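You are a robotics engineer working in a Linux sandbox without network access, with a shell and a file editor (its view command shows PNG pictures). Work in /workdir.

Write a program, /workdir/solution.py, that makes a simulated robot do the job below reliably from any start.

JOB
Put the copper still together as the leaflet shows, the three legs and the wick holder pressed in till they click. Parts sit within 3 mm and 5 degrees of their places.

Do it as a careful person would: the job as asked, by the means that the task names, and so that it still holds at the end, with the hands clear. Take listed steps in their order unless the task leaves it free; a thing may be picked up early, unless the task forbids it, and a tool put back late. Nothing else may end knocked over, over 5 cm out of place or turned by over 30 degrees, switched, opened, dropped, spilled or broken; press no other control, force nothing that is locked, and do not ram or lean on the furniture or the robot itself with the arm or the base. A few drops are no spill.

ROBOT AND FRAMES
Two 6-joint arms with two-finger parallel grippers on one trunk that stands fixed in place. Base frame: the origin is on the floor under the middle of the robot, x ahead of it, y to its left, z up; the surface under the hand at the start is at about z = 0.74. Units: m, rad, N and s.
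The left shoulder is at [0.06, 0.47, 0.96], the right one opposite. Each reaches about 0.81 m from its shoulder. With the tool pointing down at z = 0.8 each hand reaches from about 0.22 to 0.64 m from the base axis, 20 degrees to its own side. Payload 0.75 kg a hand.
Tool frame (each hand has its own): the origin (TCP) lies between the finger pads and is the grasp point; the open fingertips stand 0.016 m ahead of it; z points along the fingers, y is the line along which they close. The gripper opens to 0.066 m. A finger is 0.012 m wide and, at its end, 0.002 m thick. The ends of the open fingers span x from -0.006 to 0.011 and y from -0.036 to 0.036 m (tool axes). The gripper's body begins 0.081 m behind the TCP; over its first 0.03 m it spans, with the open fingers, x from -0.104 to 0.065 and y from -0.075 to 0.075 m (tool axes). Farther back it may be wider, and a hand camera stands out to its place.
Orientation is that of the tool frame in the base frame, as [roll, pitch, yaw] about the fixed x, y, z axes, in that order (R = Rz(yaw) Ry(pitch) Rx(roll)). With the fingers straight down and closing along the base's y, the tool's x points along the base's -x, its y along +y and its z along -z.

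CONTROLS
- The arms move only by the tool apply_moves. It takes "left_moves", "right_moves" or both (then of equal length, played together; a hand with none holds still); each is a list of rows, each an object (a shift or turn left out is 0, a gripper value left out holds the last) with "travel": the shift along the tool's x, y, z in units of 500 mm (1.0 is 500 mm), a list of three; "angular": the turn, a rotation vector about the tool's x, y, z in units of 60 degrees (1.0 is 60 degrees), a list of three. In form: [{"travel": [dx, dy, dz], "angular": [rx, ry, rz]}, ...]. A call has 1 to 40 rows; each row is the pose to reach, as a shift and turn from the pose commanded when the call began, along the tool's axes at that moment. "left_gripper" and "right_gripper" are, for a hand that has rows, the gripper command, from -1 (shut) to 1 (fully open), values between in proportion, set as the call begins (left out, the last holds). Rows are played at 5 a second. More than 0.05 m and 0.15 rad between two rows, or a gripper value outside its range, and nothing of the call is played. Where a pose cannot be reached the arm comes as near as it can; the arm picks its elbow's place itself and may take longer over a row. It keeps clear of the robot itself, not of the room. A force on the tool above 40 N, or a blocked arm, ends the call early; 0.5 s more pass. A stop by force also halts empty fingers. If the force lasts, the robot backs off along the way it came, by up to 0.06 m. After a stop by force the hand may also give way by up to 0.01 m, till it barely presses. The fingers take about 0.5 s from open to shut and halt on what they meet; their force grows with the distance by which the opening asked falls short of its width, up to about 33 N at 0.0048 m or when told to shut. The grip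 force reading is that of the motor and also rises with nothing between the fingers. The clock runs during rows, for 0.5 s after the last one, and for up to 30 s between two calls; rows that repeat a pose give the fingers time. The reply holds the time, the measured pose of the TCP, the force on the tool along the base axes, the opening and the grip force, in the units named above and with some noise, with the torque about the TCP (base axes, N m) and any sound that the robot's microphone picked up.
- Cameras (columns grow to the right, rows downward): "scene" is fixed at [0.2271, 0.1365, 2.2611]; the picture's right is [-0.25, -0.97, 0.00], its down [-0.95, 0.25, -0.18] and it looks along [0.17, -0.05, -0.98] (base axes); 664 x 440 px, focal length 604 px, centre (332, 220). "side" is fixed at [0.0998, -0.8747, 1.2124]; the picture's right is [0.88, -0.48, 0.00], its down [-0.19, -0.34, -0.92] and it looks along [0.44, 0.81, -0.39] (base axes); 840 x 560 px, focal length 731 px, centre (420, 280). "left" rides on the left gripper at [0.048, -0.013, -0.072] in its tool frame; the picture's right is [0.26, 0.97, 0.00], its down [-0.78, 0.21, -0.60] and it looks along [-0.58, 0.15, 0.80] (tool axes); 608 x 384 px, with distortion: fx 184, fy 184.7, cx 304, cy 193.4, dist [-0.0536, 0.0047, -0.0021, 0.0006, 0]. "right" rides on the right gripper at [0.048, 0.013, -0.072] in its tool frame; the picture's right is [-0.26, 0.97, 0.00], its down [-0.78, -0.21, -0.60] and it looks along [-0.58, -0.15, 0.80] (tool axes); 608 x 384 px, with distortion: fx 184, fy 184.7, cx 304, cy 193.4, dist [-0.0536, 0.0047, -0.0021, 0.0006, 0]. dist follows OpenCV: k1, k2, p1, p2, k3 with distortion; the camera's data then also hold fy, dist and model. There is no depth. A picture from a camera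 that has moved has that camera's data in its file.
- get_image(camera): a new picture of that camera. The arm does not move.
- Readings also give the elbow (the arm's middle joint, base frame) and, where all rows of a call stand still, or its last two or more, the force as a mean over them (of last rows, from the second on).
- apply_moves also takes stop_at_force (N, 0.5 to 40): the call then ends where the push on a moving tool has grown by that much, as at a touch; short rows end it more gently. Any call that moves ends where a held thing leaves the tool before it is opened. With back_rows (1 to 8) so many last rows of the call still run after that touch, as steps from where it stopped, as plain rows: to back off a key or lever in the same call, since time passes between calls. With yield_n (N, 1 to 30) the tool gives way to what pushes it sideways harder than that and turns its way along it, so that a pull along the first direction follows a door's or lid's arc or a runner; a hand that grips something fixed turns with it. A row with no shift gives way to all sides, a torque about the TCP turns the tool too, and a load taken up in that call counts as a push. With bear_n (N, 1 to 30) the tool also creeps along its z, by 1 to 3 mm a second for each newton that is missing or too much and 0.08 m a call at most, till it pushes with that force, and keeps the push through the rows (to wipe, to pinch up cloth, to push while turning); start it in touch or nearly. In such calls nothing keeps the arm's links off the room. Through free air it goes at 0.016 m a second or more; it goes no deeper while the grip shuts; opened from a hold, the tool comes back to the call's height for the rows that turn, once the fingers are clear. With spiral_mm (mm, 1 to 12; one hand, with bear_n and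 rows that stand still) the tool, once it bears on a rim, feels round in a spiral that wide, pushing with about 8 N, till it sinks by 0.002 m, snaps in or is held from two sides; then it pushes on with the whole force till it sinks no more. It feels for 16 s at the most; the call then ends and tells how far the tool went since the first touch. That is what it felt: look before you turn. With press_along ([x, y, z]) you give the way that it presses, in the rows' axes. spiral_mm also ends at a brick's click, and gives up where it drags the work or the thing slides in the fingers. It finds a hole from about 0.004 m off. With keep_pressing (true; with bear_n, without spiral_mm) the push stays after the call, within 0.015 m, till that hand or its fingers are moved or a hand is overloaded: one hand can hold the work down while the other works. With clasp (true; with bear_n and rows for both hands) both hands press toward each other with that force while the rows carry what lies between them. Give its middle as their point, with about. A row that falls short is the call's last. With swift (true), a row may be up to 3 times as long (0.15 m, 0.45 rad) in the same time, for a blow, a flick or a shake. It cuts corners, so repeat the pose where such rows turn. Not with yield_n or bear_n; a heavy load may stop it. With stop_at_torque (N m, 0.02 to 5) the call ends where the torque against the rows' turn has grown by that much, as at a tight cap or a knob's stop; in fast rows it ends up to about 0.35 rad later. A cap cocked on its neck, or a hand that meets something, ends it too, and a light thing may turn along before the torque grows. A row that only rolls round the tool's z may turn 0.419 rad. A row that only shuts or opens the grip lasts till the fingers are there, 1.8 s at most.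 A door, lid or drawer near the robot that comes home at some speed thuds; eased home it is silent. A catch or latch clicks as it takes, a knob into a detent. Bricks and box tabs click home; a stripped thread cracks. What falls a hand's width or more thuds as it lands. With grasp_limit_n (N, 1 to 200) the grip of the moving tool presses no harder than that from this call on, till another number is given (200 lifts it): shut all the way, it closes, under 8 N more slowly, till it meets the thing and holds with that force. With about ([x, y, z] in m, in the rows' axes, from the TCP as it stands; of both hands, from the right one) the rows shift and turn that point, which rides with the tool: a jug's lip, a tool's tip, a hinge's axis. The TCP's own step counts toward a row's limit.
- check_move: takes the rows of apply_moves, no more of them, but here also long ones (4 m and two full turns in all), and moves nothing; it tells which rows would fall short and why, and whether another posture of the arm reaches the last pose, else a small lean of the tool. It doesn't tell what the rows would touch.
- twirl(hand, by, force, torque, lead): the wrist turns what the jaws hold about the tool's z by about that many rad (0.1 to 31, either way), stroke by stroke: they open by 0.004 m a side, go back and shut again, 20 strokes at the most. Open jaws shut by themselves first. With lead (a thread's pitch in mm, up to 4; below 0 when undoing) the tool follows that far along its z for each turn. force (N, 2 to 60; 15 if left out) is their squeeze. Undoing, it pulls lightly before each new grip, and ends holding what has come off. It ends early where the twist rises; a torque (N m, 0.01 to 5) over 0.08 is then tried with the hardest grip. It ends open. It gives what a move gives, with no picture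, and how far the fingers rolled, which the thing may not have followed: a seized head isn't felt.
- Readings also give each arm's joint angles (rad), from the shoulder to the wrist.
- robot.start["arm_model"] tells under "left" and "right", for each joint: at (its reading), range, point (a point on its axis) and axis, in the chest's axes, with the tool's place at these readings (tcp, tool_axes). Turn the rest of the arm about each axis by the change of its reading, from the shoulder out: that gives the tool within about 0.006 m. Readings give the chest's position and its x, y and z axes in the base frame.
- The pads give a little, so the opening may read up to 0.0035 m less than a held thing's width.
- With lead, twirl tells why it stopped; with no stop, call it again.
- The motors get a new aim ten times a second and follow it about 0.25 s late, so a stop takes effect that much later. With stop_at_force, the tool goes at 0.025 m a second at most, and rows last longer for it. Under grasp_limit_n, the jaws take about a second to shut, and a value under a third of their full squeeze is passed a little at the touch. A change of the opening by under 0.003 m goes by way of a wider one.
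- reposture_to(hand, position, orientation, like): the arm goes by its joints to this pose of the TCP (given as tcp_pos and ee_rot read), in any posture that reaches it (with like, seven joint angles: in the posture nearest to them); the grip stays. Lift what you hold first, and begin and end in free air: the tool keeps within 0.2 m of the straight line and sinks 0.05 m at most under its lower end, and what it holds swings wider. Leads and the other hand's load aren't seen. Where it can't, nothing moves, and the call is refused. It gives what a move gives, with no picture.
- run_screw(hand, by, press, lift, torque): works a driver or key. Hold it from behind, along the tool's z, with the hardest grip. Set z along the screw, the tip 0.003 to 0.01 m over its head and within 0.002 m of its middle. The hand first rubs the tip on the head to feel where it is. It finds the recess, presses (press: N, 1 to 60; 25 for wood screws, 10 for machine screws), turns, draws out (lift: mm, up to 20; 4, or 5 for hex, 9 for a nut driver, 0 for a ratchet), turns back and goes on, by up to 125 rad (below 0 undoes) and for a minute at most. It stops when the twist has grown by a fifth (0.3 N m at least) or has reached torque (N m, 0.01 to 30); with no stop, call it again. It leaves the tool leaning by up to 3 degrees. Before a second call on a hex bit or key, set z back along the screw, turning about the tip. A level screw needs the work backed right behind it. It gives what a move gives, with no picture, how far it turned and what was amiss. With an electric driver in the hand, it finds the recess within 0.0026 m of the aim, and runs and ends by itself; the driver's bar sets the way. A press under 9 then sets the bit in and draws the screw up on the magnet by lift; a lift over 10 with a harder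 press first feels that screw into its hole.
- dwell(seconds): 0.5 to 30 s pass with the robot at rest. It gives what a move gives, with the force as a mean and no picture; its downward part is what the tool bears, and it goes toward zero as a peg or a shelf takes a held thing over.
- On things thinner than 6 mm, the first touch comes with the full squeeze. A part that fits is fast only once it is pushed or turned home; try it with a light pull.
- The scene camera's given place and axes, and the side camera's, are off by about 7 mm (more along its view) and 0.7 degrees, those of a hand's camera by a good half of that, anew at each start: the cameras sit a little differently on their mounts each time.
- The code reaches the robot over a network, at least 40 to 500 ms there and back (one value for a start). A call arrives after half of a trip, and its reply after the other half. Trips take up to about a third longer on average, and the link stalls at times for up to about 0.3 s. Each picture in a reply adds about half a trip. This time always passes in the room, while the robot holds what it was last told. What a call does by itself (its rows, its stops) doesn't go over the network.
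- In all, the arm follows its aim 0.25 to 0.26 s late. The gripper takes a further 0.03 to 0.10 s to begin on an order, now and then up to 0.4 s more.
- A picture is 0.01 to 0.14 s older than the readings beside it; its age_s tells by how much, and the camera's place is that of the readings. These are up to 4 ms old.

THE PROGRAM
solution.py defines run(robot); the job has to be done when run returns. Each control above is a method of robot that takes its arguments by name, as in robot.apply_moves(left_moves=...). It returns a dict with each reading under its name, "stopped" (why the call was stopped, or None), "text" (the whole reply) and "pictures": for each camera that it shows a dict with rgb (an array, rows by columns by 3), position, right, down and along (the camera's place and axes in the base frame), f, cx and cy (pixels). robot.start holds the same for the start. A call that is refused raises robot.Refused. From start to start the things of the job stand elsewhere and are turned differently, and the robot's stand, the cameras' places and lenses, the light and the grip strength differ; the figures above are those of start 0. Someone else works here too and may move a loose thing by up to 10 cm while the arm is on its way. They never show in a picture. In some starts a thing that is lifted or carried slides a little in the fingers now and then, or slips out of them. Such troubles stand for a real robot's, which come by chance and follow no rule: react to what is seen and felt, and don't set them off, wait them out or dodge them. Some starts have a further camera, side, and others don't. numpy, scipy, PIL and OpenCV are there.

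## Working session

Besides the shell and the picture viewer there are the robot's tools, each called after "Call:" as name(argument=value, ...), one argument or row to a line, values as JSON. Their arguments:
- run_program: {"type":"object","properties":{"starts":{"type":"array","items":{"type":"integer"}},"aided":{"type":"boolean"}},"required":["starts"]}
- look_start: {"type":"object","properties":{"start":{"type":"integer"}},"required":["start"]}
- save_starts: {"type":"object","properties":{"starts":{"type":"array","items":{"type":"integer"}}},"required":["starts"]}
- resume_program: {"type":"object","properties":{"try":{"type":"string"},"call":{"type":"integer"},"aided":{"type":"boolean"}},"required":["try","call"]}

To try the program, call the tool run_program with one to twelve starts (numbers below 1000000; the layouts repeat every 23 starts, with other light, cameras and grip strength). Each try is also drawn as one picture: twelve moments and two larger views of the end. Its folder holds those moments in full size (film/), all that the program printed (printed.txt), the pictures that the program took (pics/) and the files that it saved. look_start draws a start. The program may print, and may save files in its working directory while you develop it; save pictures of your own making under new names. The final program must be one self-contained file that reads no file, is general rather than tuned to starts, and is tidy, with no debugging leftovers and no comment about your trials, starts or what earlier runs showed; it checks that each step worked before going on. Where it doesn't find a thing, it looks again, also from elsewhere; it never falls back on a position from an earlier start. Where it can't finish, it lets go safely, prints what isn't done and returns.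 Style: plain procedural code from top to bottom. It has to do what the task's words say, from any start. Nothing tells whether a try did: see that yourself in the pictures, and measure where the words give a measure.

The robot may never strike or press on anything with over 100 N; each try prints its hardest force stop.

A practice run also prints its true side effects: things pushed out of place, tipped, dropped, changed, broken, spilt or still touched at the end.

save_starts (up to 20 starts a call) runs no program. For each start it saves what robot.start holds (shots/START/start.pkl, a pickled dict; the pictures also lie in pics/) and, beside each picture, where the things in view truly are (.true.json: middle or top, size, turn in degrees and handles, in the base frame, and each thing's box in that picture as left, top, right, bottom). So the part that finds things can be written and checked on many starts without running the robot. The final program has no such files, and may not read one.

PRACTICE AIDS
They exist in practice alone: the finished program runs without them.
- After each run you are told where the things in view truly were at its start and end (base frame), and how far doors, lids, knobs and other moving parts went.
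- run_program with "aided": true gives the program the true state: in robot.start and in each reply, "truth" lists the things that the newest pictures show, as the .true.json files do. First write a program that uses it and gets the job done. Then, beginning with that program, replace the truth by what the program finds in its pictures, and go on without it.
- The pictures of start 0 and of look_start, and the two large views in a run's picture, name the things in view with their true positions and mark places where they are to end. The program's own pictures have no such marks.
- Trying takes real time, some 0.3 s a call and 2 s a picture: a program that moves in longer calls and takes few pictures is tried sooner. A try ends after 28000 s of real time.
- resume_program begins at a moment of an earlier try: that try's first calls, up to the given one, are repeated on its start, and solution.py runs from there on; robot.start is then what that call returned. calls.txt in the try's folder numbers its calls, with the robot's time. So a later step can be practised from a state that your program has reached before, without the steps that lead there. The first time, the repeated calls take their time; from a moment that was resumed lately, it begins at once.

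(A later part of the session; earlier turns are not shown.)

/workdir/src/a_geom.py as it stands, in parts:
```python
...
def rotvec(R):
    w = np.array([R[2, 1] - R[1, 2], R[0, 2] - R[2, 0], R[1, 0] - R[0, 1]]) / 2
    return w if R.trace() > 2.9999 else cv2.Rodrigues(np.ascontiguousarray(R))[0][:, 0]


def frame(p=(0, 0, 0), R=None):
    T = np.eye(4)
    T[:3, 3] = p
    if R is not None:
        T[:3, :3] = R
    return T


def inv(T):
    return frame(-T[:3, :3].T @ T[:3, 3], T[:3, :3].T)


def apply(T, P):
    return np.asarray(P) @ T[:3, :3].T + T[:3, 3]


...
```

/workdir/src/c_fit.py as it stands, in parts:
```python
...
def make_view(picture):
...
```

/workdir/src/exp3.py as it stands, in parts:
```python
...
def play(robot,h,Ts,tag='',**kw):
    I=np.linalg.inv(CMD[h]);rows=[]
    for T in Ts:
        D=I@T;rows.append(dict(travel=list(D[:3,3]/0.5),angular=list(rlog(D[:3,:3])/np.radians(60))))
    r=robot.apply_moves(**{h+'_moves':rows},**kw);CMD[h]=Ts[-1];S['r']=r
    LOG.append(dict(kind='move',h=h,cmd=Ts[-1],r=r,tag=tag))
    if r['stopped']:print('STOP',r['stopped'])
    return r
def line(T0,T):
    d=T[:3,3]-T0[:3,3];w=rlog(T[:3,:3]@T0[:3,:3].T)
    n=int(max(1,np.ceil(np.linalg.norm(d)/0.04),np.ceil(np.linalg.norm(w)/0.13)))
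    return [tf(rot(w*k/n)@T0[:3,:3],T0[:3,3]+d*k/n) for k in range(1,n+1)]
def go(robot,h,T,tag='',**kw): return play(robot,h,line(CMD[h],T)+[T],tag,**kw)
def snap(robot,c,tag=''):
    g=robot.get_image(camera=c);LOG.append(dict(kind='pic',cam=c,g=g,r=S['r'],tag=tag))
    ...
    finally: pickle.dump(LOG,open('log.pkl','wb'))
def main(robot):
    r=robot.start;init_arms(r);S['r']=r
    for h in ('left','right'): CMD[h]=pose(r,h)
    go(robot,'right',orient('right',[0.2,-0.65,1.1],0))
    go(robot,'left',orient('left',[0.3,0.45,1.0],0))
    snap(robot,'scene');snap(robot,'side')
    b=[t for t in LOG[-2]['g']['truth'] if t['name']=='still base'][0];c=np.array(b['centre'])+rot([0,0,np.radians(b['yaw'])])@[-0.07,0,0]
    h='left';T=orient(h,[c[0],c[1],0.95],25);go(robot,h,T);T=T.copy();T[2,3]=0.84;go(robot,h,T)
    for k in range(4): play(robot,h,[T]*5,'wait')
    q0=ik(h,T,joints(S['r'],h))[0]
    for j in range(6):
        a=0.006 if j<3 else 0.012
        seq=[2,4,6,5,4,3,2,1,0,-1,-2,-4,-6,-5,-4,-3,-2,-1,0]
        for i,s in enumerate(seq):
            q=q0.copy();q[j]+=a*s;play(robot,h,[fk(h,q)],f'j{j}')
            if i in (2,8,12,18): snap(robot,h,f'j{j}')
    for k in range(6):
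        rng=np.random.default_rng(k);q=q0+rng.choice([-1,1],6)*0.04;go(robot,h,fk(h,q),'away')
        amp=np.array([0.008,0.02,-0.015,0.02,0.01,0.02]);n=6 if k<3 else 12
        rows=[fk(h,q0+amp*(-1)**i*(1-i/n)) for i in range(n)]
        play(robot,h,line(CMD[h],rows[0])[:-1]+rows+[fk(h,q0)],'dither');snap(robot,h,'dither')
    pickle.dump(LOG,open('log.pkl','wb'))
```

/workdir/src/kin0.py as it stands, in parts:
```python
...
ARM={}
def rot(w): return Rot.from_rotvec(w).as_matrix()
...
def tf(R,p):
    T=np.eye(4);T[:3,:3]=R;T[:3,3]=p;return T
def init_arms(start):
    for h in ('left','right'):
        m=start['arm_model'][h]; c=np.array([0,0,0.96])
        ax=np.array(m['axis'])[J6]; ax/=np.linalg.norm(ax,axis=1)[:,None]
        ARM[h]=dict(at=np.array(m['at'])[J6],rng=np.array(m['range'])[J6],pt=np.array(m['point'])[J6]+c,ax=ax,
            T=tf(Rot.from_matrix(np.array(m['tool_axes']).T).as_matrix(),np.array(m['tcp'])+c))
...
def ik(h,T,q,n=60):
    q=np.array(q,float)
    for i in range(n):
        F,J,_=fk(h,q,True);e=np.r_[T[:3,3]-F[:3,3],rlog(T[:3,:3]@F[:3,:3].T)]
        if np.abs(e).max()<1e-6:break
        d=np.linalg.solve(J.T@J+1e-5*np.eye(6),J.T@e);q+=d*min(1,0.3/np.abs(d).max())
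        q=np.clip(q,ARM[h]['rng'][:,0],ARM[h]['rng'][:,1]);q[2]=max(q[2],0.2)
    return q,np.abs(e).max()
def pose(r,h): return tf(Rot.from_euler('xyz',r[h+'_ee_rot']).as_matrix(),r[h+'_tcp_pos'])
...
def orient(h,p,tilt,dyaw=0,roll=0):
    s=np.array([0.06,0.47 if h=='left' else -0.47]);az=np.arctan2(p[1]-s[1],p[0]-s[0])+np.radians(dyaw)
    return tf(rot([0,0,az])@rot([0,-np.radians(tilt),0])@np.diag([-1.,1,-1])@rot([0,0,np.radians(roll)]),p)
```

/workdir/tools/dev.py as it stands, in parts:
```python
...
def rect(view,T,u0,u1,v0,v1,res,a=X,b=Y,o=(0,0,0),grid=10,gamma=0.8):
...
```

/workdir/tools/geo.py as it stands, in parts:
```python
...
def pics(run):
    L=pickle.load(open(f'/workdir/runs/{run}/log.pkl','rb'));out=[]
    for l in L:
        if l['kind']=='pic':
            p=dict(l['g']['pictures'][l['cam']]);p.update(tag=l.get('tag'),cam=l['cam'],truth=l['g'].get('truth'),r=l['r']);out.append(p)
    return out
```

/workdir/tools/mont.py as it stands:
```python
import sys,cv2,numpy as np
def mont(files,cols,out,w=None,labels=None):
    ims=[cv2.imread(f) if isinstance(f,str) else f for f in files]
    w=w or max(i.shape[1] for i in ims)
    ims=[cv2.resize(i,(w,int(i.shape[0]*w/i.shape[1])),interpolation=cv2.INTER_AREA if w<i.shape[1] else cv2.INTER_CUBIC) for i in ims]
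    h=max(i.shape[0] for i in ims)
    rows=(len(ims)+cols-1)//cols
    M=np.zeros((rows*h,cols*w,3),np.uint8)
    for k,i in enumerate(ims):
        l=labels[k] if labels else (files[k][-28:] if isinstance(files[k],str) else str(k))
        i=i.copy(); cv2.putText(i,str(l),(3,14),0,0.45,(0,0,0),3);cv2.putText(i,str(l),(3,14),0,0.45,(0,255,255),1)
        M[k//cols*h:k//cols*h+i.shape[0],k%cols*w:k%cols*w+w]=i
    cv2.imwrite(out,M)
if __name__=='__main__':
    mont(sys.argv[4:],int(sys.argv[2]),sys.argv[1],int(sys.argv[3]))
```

View /workdir/v/a.png

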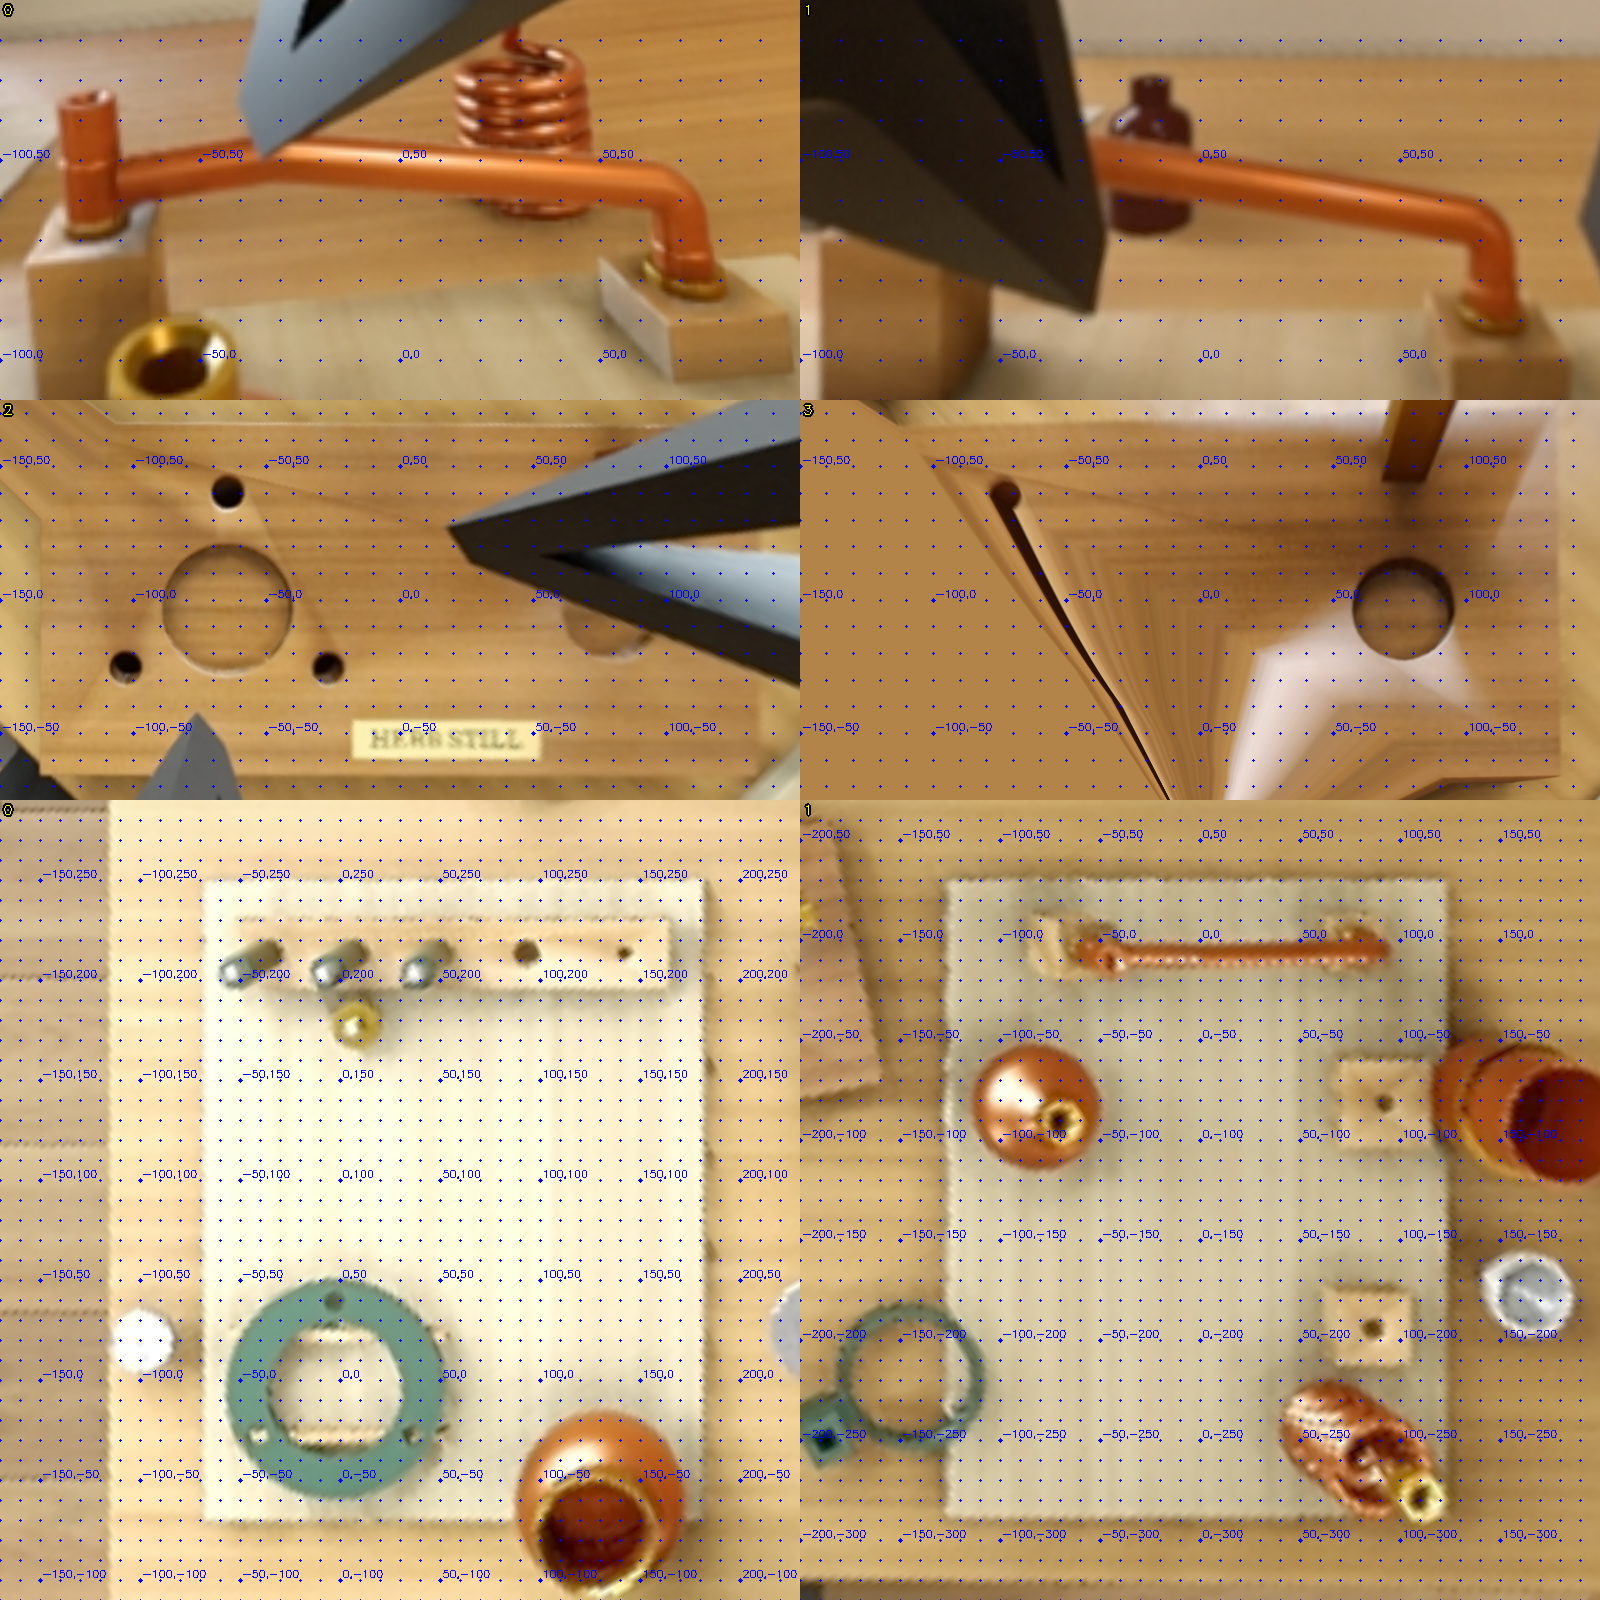

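```bash
cd /workdir; python3 - <<'E'
s=open('src/exp3.py').read()
head=s[:s.index("def main(robot):")]
open('src/exphead.py','w').write(head)
E
cat > src/exp4.py <<'E'
def grip(robot,h,w): play(robot,h,[CMD[h]]*4,'grip',**{h+'_gripper':w})
def main(robot):
    r=robot.start;init_arms(r);S['r']=r
    for h in ('left','right'): CMD[h]=pose(r,h)
    go(robot,'right',orient('right',[0.2,-0.65,1.1],0));go(robot,'left',orient('left',[0.2,0.65,1.1],0))
    snap(robot,'scene');snap(robot,'side')
    for h,s in (('left',1),('right',-1)):
        go(robot,h,orient(h,[0.42,0.4*s,0.95],0))
        for w in (1,0.3,-0.4,-1,1): grip(robot,h,w);snap(robot,h,f'fingers{w}')
    go(robot,'right',orient('right',[0.35,-0.25,1.0],60,40))
    for k,(roll,w) in enumerate(((0,1),(90,1),(90,-1),(135,1),(-45,1),(-90,0))):
        T=tf(rot([0,0,np.radians(-roll)])@np.diag([-1.,1,-1]),[0.4,0.05,0.97]);go(robot,'left',T);grip(robot,'left',w)
        go(robot,'right',orient('right',[0.36,-0.06,1.03],70,10));snap(robot,'right','other')
    grip(robot,'left',1)
    go(robot,'right',orient('right',[0.3,-0.4,1.05],0));go(robot,'right',orient('right',[0.2,-0.65,1.1],0))
    rng=np.random.default_rng(int(r['left_tcp_pos'][0]*1e4))
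    for h,s in (('left',1),('right',-1)):
        go(robot,h,orient(h,[0.35,0.35*s,1.0],0));n=0
        while n<26:
            p=[rng.uniform(0.33,0.66),s*rng.uniform(-0.05,0.45),rng.uniform(0.89,1.06)]
            if abs(p[1])<0.25: p[2]=max(p[2],0.95)
            T=orient(h,p,rng.uniform(-10,40),rng.uniform(-40,40),rng.uniform(-40,40))
            if not all(ik(h,W,ARM[h]['at'],30)[1]<1e-4 and (abs(W[1,3])>0.25 or W[2,3]>0.95) for W in line(CMD[h],T)): continue
            go(robot,h,T,'tour');snap(robot,h,'tour');n+=1
        T=CMD[h].copy();T[2,3]=1.0;T[0,3]-=0.05;go(robot,h,T);go(robot,h,orient(h,[0.3,0.45*s,1.1],0));go(robot,h,orient(h,[0.2,0.65*s,1.1],0))
E
cat src/kin0.py src/exphead.py src/exp4.py > solution.py
```

```text
(no output)
```

Call:
run_program(
  starts=[6,8,34],
  aided=true,
)

```text
start 6: the program ran to its end; ended at 318 s after 166 calls; force stops 0; side effects: none; picture: runs/009_start6/film.png
truly, at the start (base frame, m): still base middle [0.541, 0.078, 0.827], turned -93.0 degrees; spirit burner middle [0.419, 0.289, 0.767], turned -63.0 degrees; pot ring middle [0.382, 0.415, 0.759], turned -89.0 degrees; copper pot middle [0.363, 0.17, 0.775], turned 147.0 degrees; herb grid middle [0.756, 0.331, 0.753], turned -31.0 degrees; herb column middle [0.391, -0.009, 0.763], turned -42.0 degrees; onion head middle [0.505, -0.157, 0.774], turned -85.0 degrees; catch bottle middle [0.299, 0.037, 0.77], turned -19.0 degrees; porcelain funnel middle [0.535, -0.43, 0.758], turned 95.0 degrees; cooler bracket middle [0.393, -0.153, 0.763], turned -112.0 degrees; cooling pot middle [0.346, -0.385, 0.787], turned 78.0 degrees; cooling coil middle [0.441, -0.394, 0.789], turned 7.0 degrees; swan neck pipe middle [0.593,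 -0.238, 0.787], turned -85.0 degrees; thermometer middle [0.282, 0.395, 0.751], turned -104.0 degrees; wick holder middle [0.332, 0.334, 0.762], turned 179.0 degrees; stand leg middle [0.597, 0.452, 0.793], turned -89.0 degrees
truly, at the end (base frame, m): still base middle [0.541, 0.078, 0.827], turned -93.0 degrees; spirit burner middle [0.419, 0.289, 0.767], turned -63.0 degrees; pot ring middle [0.382, 0.415, 0.759], turned -89.0 degrees; copper pot middle [0.363, 0.17, 0.775], turned 147.0 degrees; herb grid middle [0.756, 0.331, 0.753], turned -31.0 degrees; herb column middle [0.391, -0.009, 0.763], turned -42.0 degrees; onion head middle [0.505, -0.157, 0.774], turned -85.0 degrees; catch bottle middle [0.299, 0.037, 0.77], turned -19.0 degrees; porcelain funnel middle [0.535, -0.43, 0.758], turned 95.0 degrees; cooler bracket middle [0.393, -0.153, 0.763], turned -112.0 degrees; cooling pot middle [0.346, -0.385, 0.787], turned 78.0 degrees; cooling coil middle [0.441, -0.394, 0.789], turned 7.0 degrees; swan neck pipe middle [0.593, -0.238, 0.787], turned -85.0 degrees; thermometer middle [0.282, 0.395, 0.751], turned -104.0 degrees; wick holder middle [0.332, 0.334, 0.762], turned 179.0 degrees; stand leg middle [0.597, 0.452, 0.793], turned -89.0 degrees

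start 8: the program ran to its end; ended at 293 s after 166 calls; force stops 0; side effects: none; picture: runs/009_start8/film.png
truly, at the start (base frame, m): still base middle [0.473, 0.013, 0.827], turned 22.0 degrees; spirit burner middle [0.492, 0.426, 0.767], turned -86.0 degrees; pot ring middle [0.375, 0.362, 0.759], turned -90.0 degrees; copper pot middle [0.341, 0.192, 0.783], turned -3.0 degrees; herb grid middle [0.524, 0.245, 0.761], turned -95.0 degrees; herb column middle [0.696, 0.278, 0.763], turned -18.0 degrees; onion head middle [0.506, -0.512, 0.766], turned 125.0 degrees; catch bottle middle [0.541, -0.212, 0.778], turned -16.0 degrees; porcelain funnel middle [0.555, -0.143, 0.758], turned -143.0 degrees; cooler bracket middle [0.296, -0.226, 0.761], turned 24.0 degrees; cooling pot middle [0.31, -0.37, 0.787], turned -118.0 degrees; cooling coil middle [0.418, -0.269, 0.792], turned 83.0 degrees; swan neck pipe middle [0.595, -0.305, 0.787], turned -90.0 degrees; thermometer middle [0.407, 0.445, 0.751], turned -88.0 degrees; wick holder middle [0.579, 0.449, 0.754], turned -142.0 degrees; stand leg middle [0.59, 0.395, 0.793], turned -90.0 degrees
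truly, at the end (base frame, m): still base middle [0.473, 0.013, 0.827], turned 22.0 degrees; spirit burner middle [0.492, 0.426, 0.767], turned -86.0 degrees; pot ring middle [0.375, 0.362, 0.759], turned -90.0 degrees; copper pot middle [0.341, 0.192, 0.783], turned -3.0 degrees; herb grid middle [0.524, 0.245, 0.761], turned -95.0 degrees; herb column middle [0.696, 0.278, 0.763], turned -18.0 degrees; onion head middle [0.506, -0.512, 0.766], turned 125.0 degrees; catch bottle middle [0.541, -0.212, 0.778], turned -16.0 degrees; porcelain funnel middle [0.555, -0.143, 0.758], turned -143.0 degrees; cooler bracket middle [0.296, -0.226, 0.761], turned 24.0 degrees; cooling pot middle [0.31, -0.37, 0.787], turned -118.0 degrees; cooling coil middle [0.418, -0.269, 0.792], turned 83.0 degrees; swan neck pipe middle [0.595, -0.305, 0.787], turned -90.0 degrees; thermometer middle [0.407, 0.445, 0.751], turned -88.0 degrees; wick holder middle [0.579, 0.449, 0.754], turned -142.0 degrees; stand leg middle [0.59, 0.395, 0.793], turned -90.0 degrees

start 34: the program ran to its end; ended at 251 s after 166 calls; force stops 0; side effects: none; picture: runs/009_start34/film.png
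truly, at the start (base frame, m): still base middle [0.519, 0.03, 0.827], turned -89.0 degrees; spirit burner middle [0.717, 0.333, 0.759], turned 69.0 degrees; pot ring middle [0.375, 0.412, 0.759], turned -90.0 degrees; copper pot middle [0.312, 0.242, 0.783], turned -118.0 degrees; herb grid middle [0.311, 0.065, 0.753], turned 117.0 degrees; herb column middle [0.533, 0.495, 0.768], turned 12.0 degrees; onion head middle [0.341, -0.046, 0.766], turned -150.0 degrees; catch bottle middle [0.546, -0.424, 0.77], turned -25.0 degrees; porcelain funnel middle [0.391, -0.377, 0.766], turned 95.0 degrees; cooler bracket middle [0.35, -0.165, 0.763], turned 171.0 degrees; cooling pot middle [0.466, -0.282, 0.787], turned 149.0 degrees; cooling coil middle [0.494, -0.161, 0.792], turned -69.0 degrees; swan neck pipe middle [0.593, -0.248, 0.787], turned -88.0 degrees; thermometer middle [0.386, 0.04, 0.751], turned -27.0 degrees; wick holder middle [0.661, 0.417, 0.754], turned -20.0 degrees; stand leg middle [0.59, 0.445, 0.793], turned -90.0 degrees
truly, at the end (base frame, m): still base middle [0.57, 0.038, 0.827], turned -90.0 degrees; spirit burner middle [0.717, 0.333, 0.759], turned 69.0 degrees; pot ring middle [0.375, 0.412, 0.759], turned -90.0 degrees; copper pot middle [0.312, 0.242, 0.783], turned -118.0 degrees; herb grid middle [0.311, 0.065, 0.753], turned 117.0 degrees; herb column middle [0.533, 0.495, 0.768], turned 12.0 degrees; onion head middle [0.341, -0.046, 0.766], turned -150.0 degrees; catch bottle middle [0.546, -0.424, 0.77], turned -25.0 degrees; porcelain funnel middle [0.391, -0.377, 0.766], turned 95.0 degrees; cooler bracket middle [0.35, -0.165, 0.763], turned 171.0 degrees; cooling pot middle [0.466, -0.282, 0.787], turned 149.0 degrees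; cooling coil middle [0.494, -0.161, 0.792], turned -69.0 degrees; swan neck pipe middle [0.593, -0.248, 0.787], turned -88.0 degrees; thermometer middle [0.386, 0.04, 0.751], turned -27.0 degrees; wick holder middle [0.661, 0.417, 0.754], turned -20.0 degrees; stand leg middle [0.59, 0.445, 0.793], turned -90.0 degrees
```

```bash
cd /workdir
python3 - <<'E'
import sys; sys.path[:0]=['tools']
from dev import *
P=pics('009_start6')
ims=[]
def G(p):
    im=(255*(p['rgb'][...,::-1]/255)**0.55).astype(np.uint8);im=cv2.resize(im,None,fx=1.5,fy=1.5,interpolation=cv2.INTER_CUBIC)
    for x in range(0,608,50):
        for y in range(0,384,50):
            cv2.circle(im,(int(x*1.5),int(y*1.5)),2,(255,0,0),-1)
            if x%100==0 and y%100==0: cv2.putText(im,f'{x},{y}',(int(x*1.5)+2,int(y*1.5)-3),0,0.4,(255,0,0),1)
    return im
ims=[G(P[i])[190:] for i in (2,5)]
O=[p for p in P if p['tag']=='other']
for p in (O[0],O[1],O[2]):
    v=make_view(p);T=frame(p['r']['left_tcp_pos'],__import__('scipy').spatial.transform.Rotation.from_euler('xyz',p['r']['left_ee_rot']).as_matrix())@frame(R=np.diag([1.,-1,-1]))
    d=apply(inv(T),v['T'][:3,3]);print(d*1e3)
    ims.append(rect(v,T,-110,110,-30,150,0.362,a=X if abs(d[1])>abs(d[0]) else Y,b=Z,gamma=0.55))
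cv2.imwrite('v/a.png',np.vstack([np.hstack(ims[:2]),np.hstack(ims[2:])]))
E
```

```text
[ 96.15 186.58  38.81]
[-182.93   94.1    43.6 ]
[-182.94   92.86   47.3 ]
```

View /workdir/v/a.png

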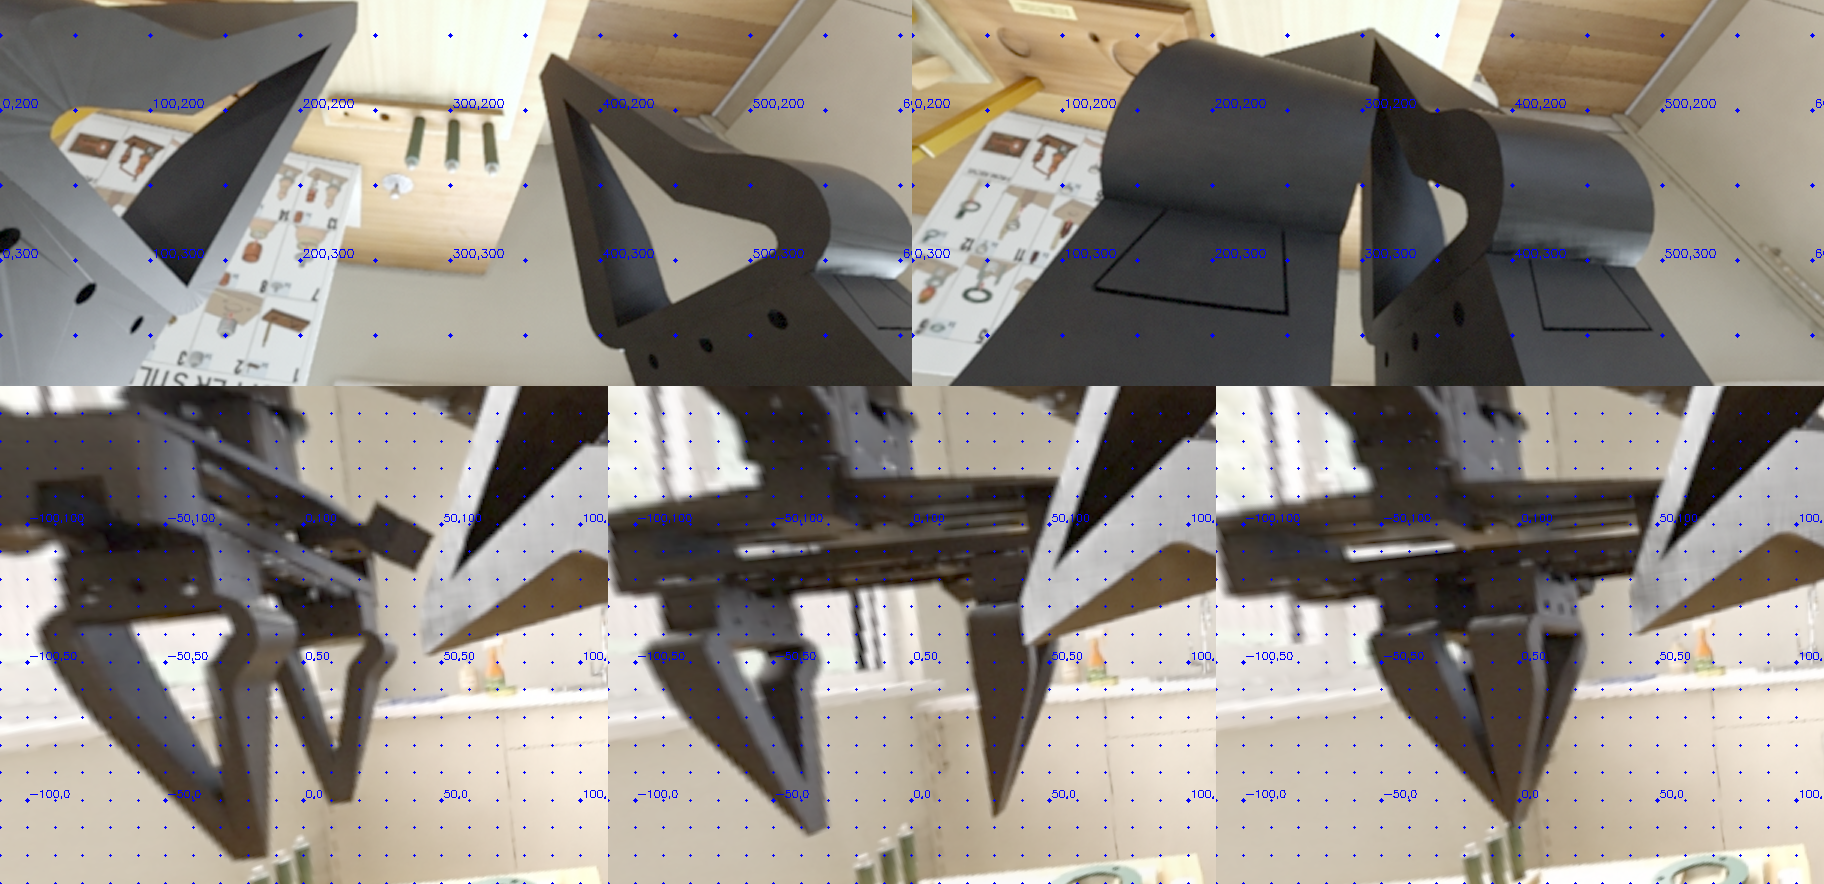

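```bash
cd /workdir; cat >> tools/dev.py <<'E'
from scipy.spatial.transform import Rotation
def toolT(r,h): return frame(r[h+'_tcp_pos'],Rotation.from_euler('xyz',r[h+'_ee_rot']).as_matrix())
E
python3 - <<'E'
import sys; sys.path[:0]=['tools']
from dev import *
np.set_printoptions(precision=4)
ims=[]
for run,i in (('009_start6',2),('009_start8',7),('009_start34',2)):
    p=pics(run)[i];h=p['cam'];v=make_view(p);T=toolT(p['r'],h);s=1 if h=='left' else -1
    M=inv(T)@v['T'];print(h,M[:3,3],rotvec(M[:3,:3]),p['r'][h+'_opening'])
    ims.append(rect(v,T,-50,50,-85,25,0.2,a=X,b=Z,o=(0,33*s,0),gamma=0.5))
print([p['r']['left_opening'] for p in pics('009_start6')[2:7]])
cv2.imwrite('v/a.png',np.hstack(ims))
E
```

```text
left [ 0.0483 -0.0135 -0.0727] [-0.5446 -0.4203  1.2651] 0.066
right [ 0.049   0.0128 -0.0725] [-0.4485 -0.5863  1.758 ] 0.0658
left [ 0.0477 -0.0127 -0.0728] [-0.5432 -0.4187  1.2627] 0.0658
[0.066, 0.0432, 0.0202, 0.0001, 0.0658]
```

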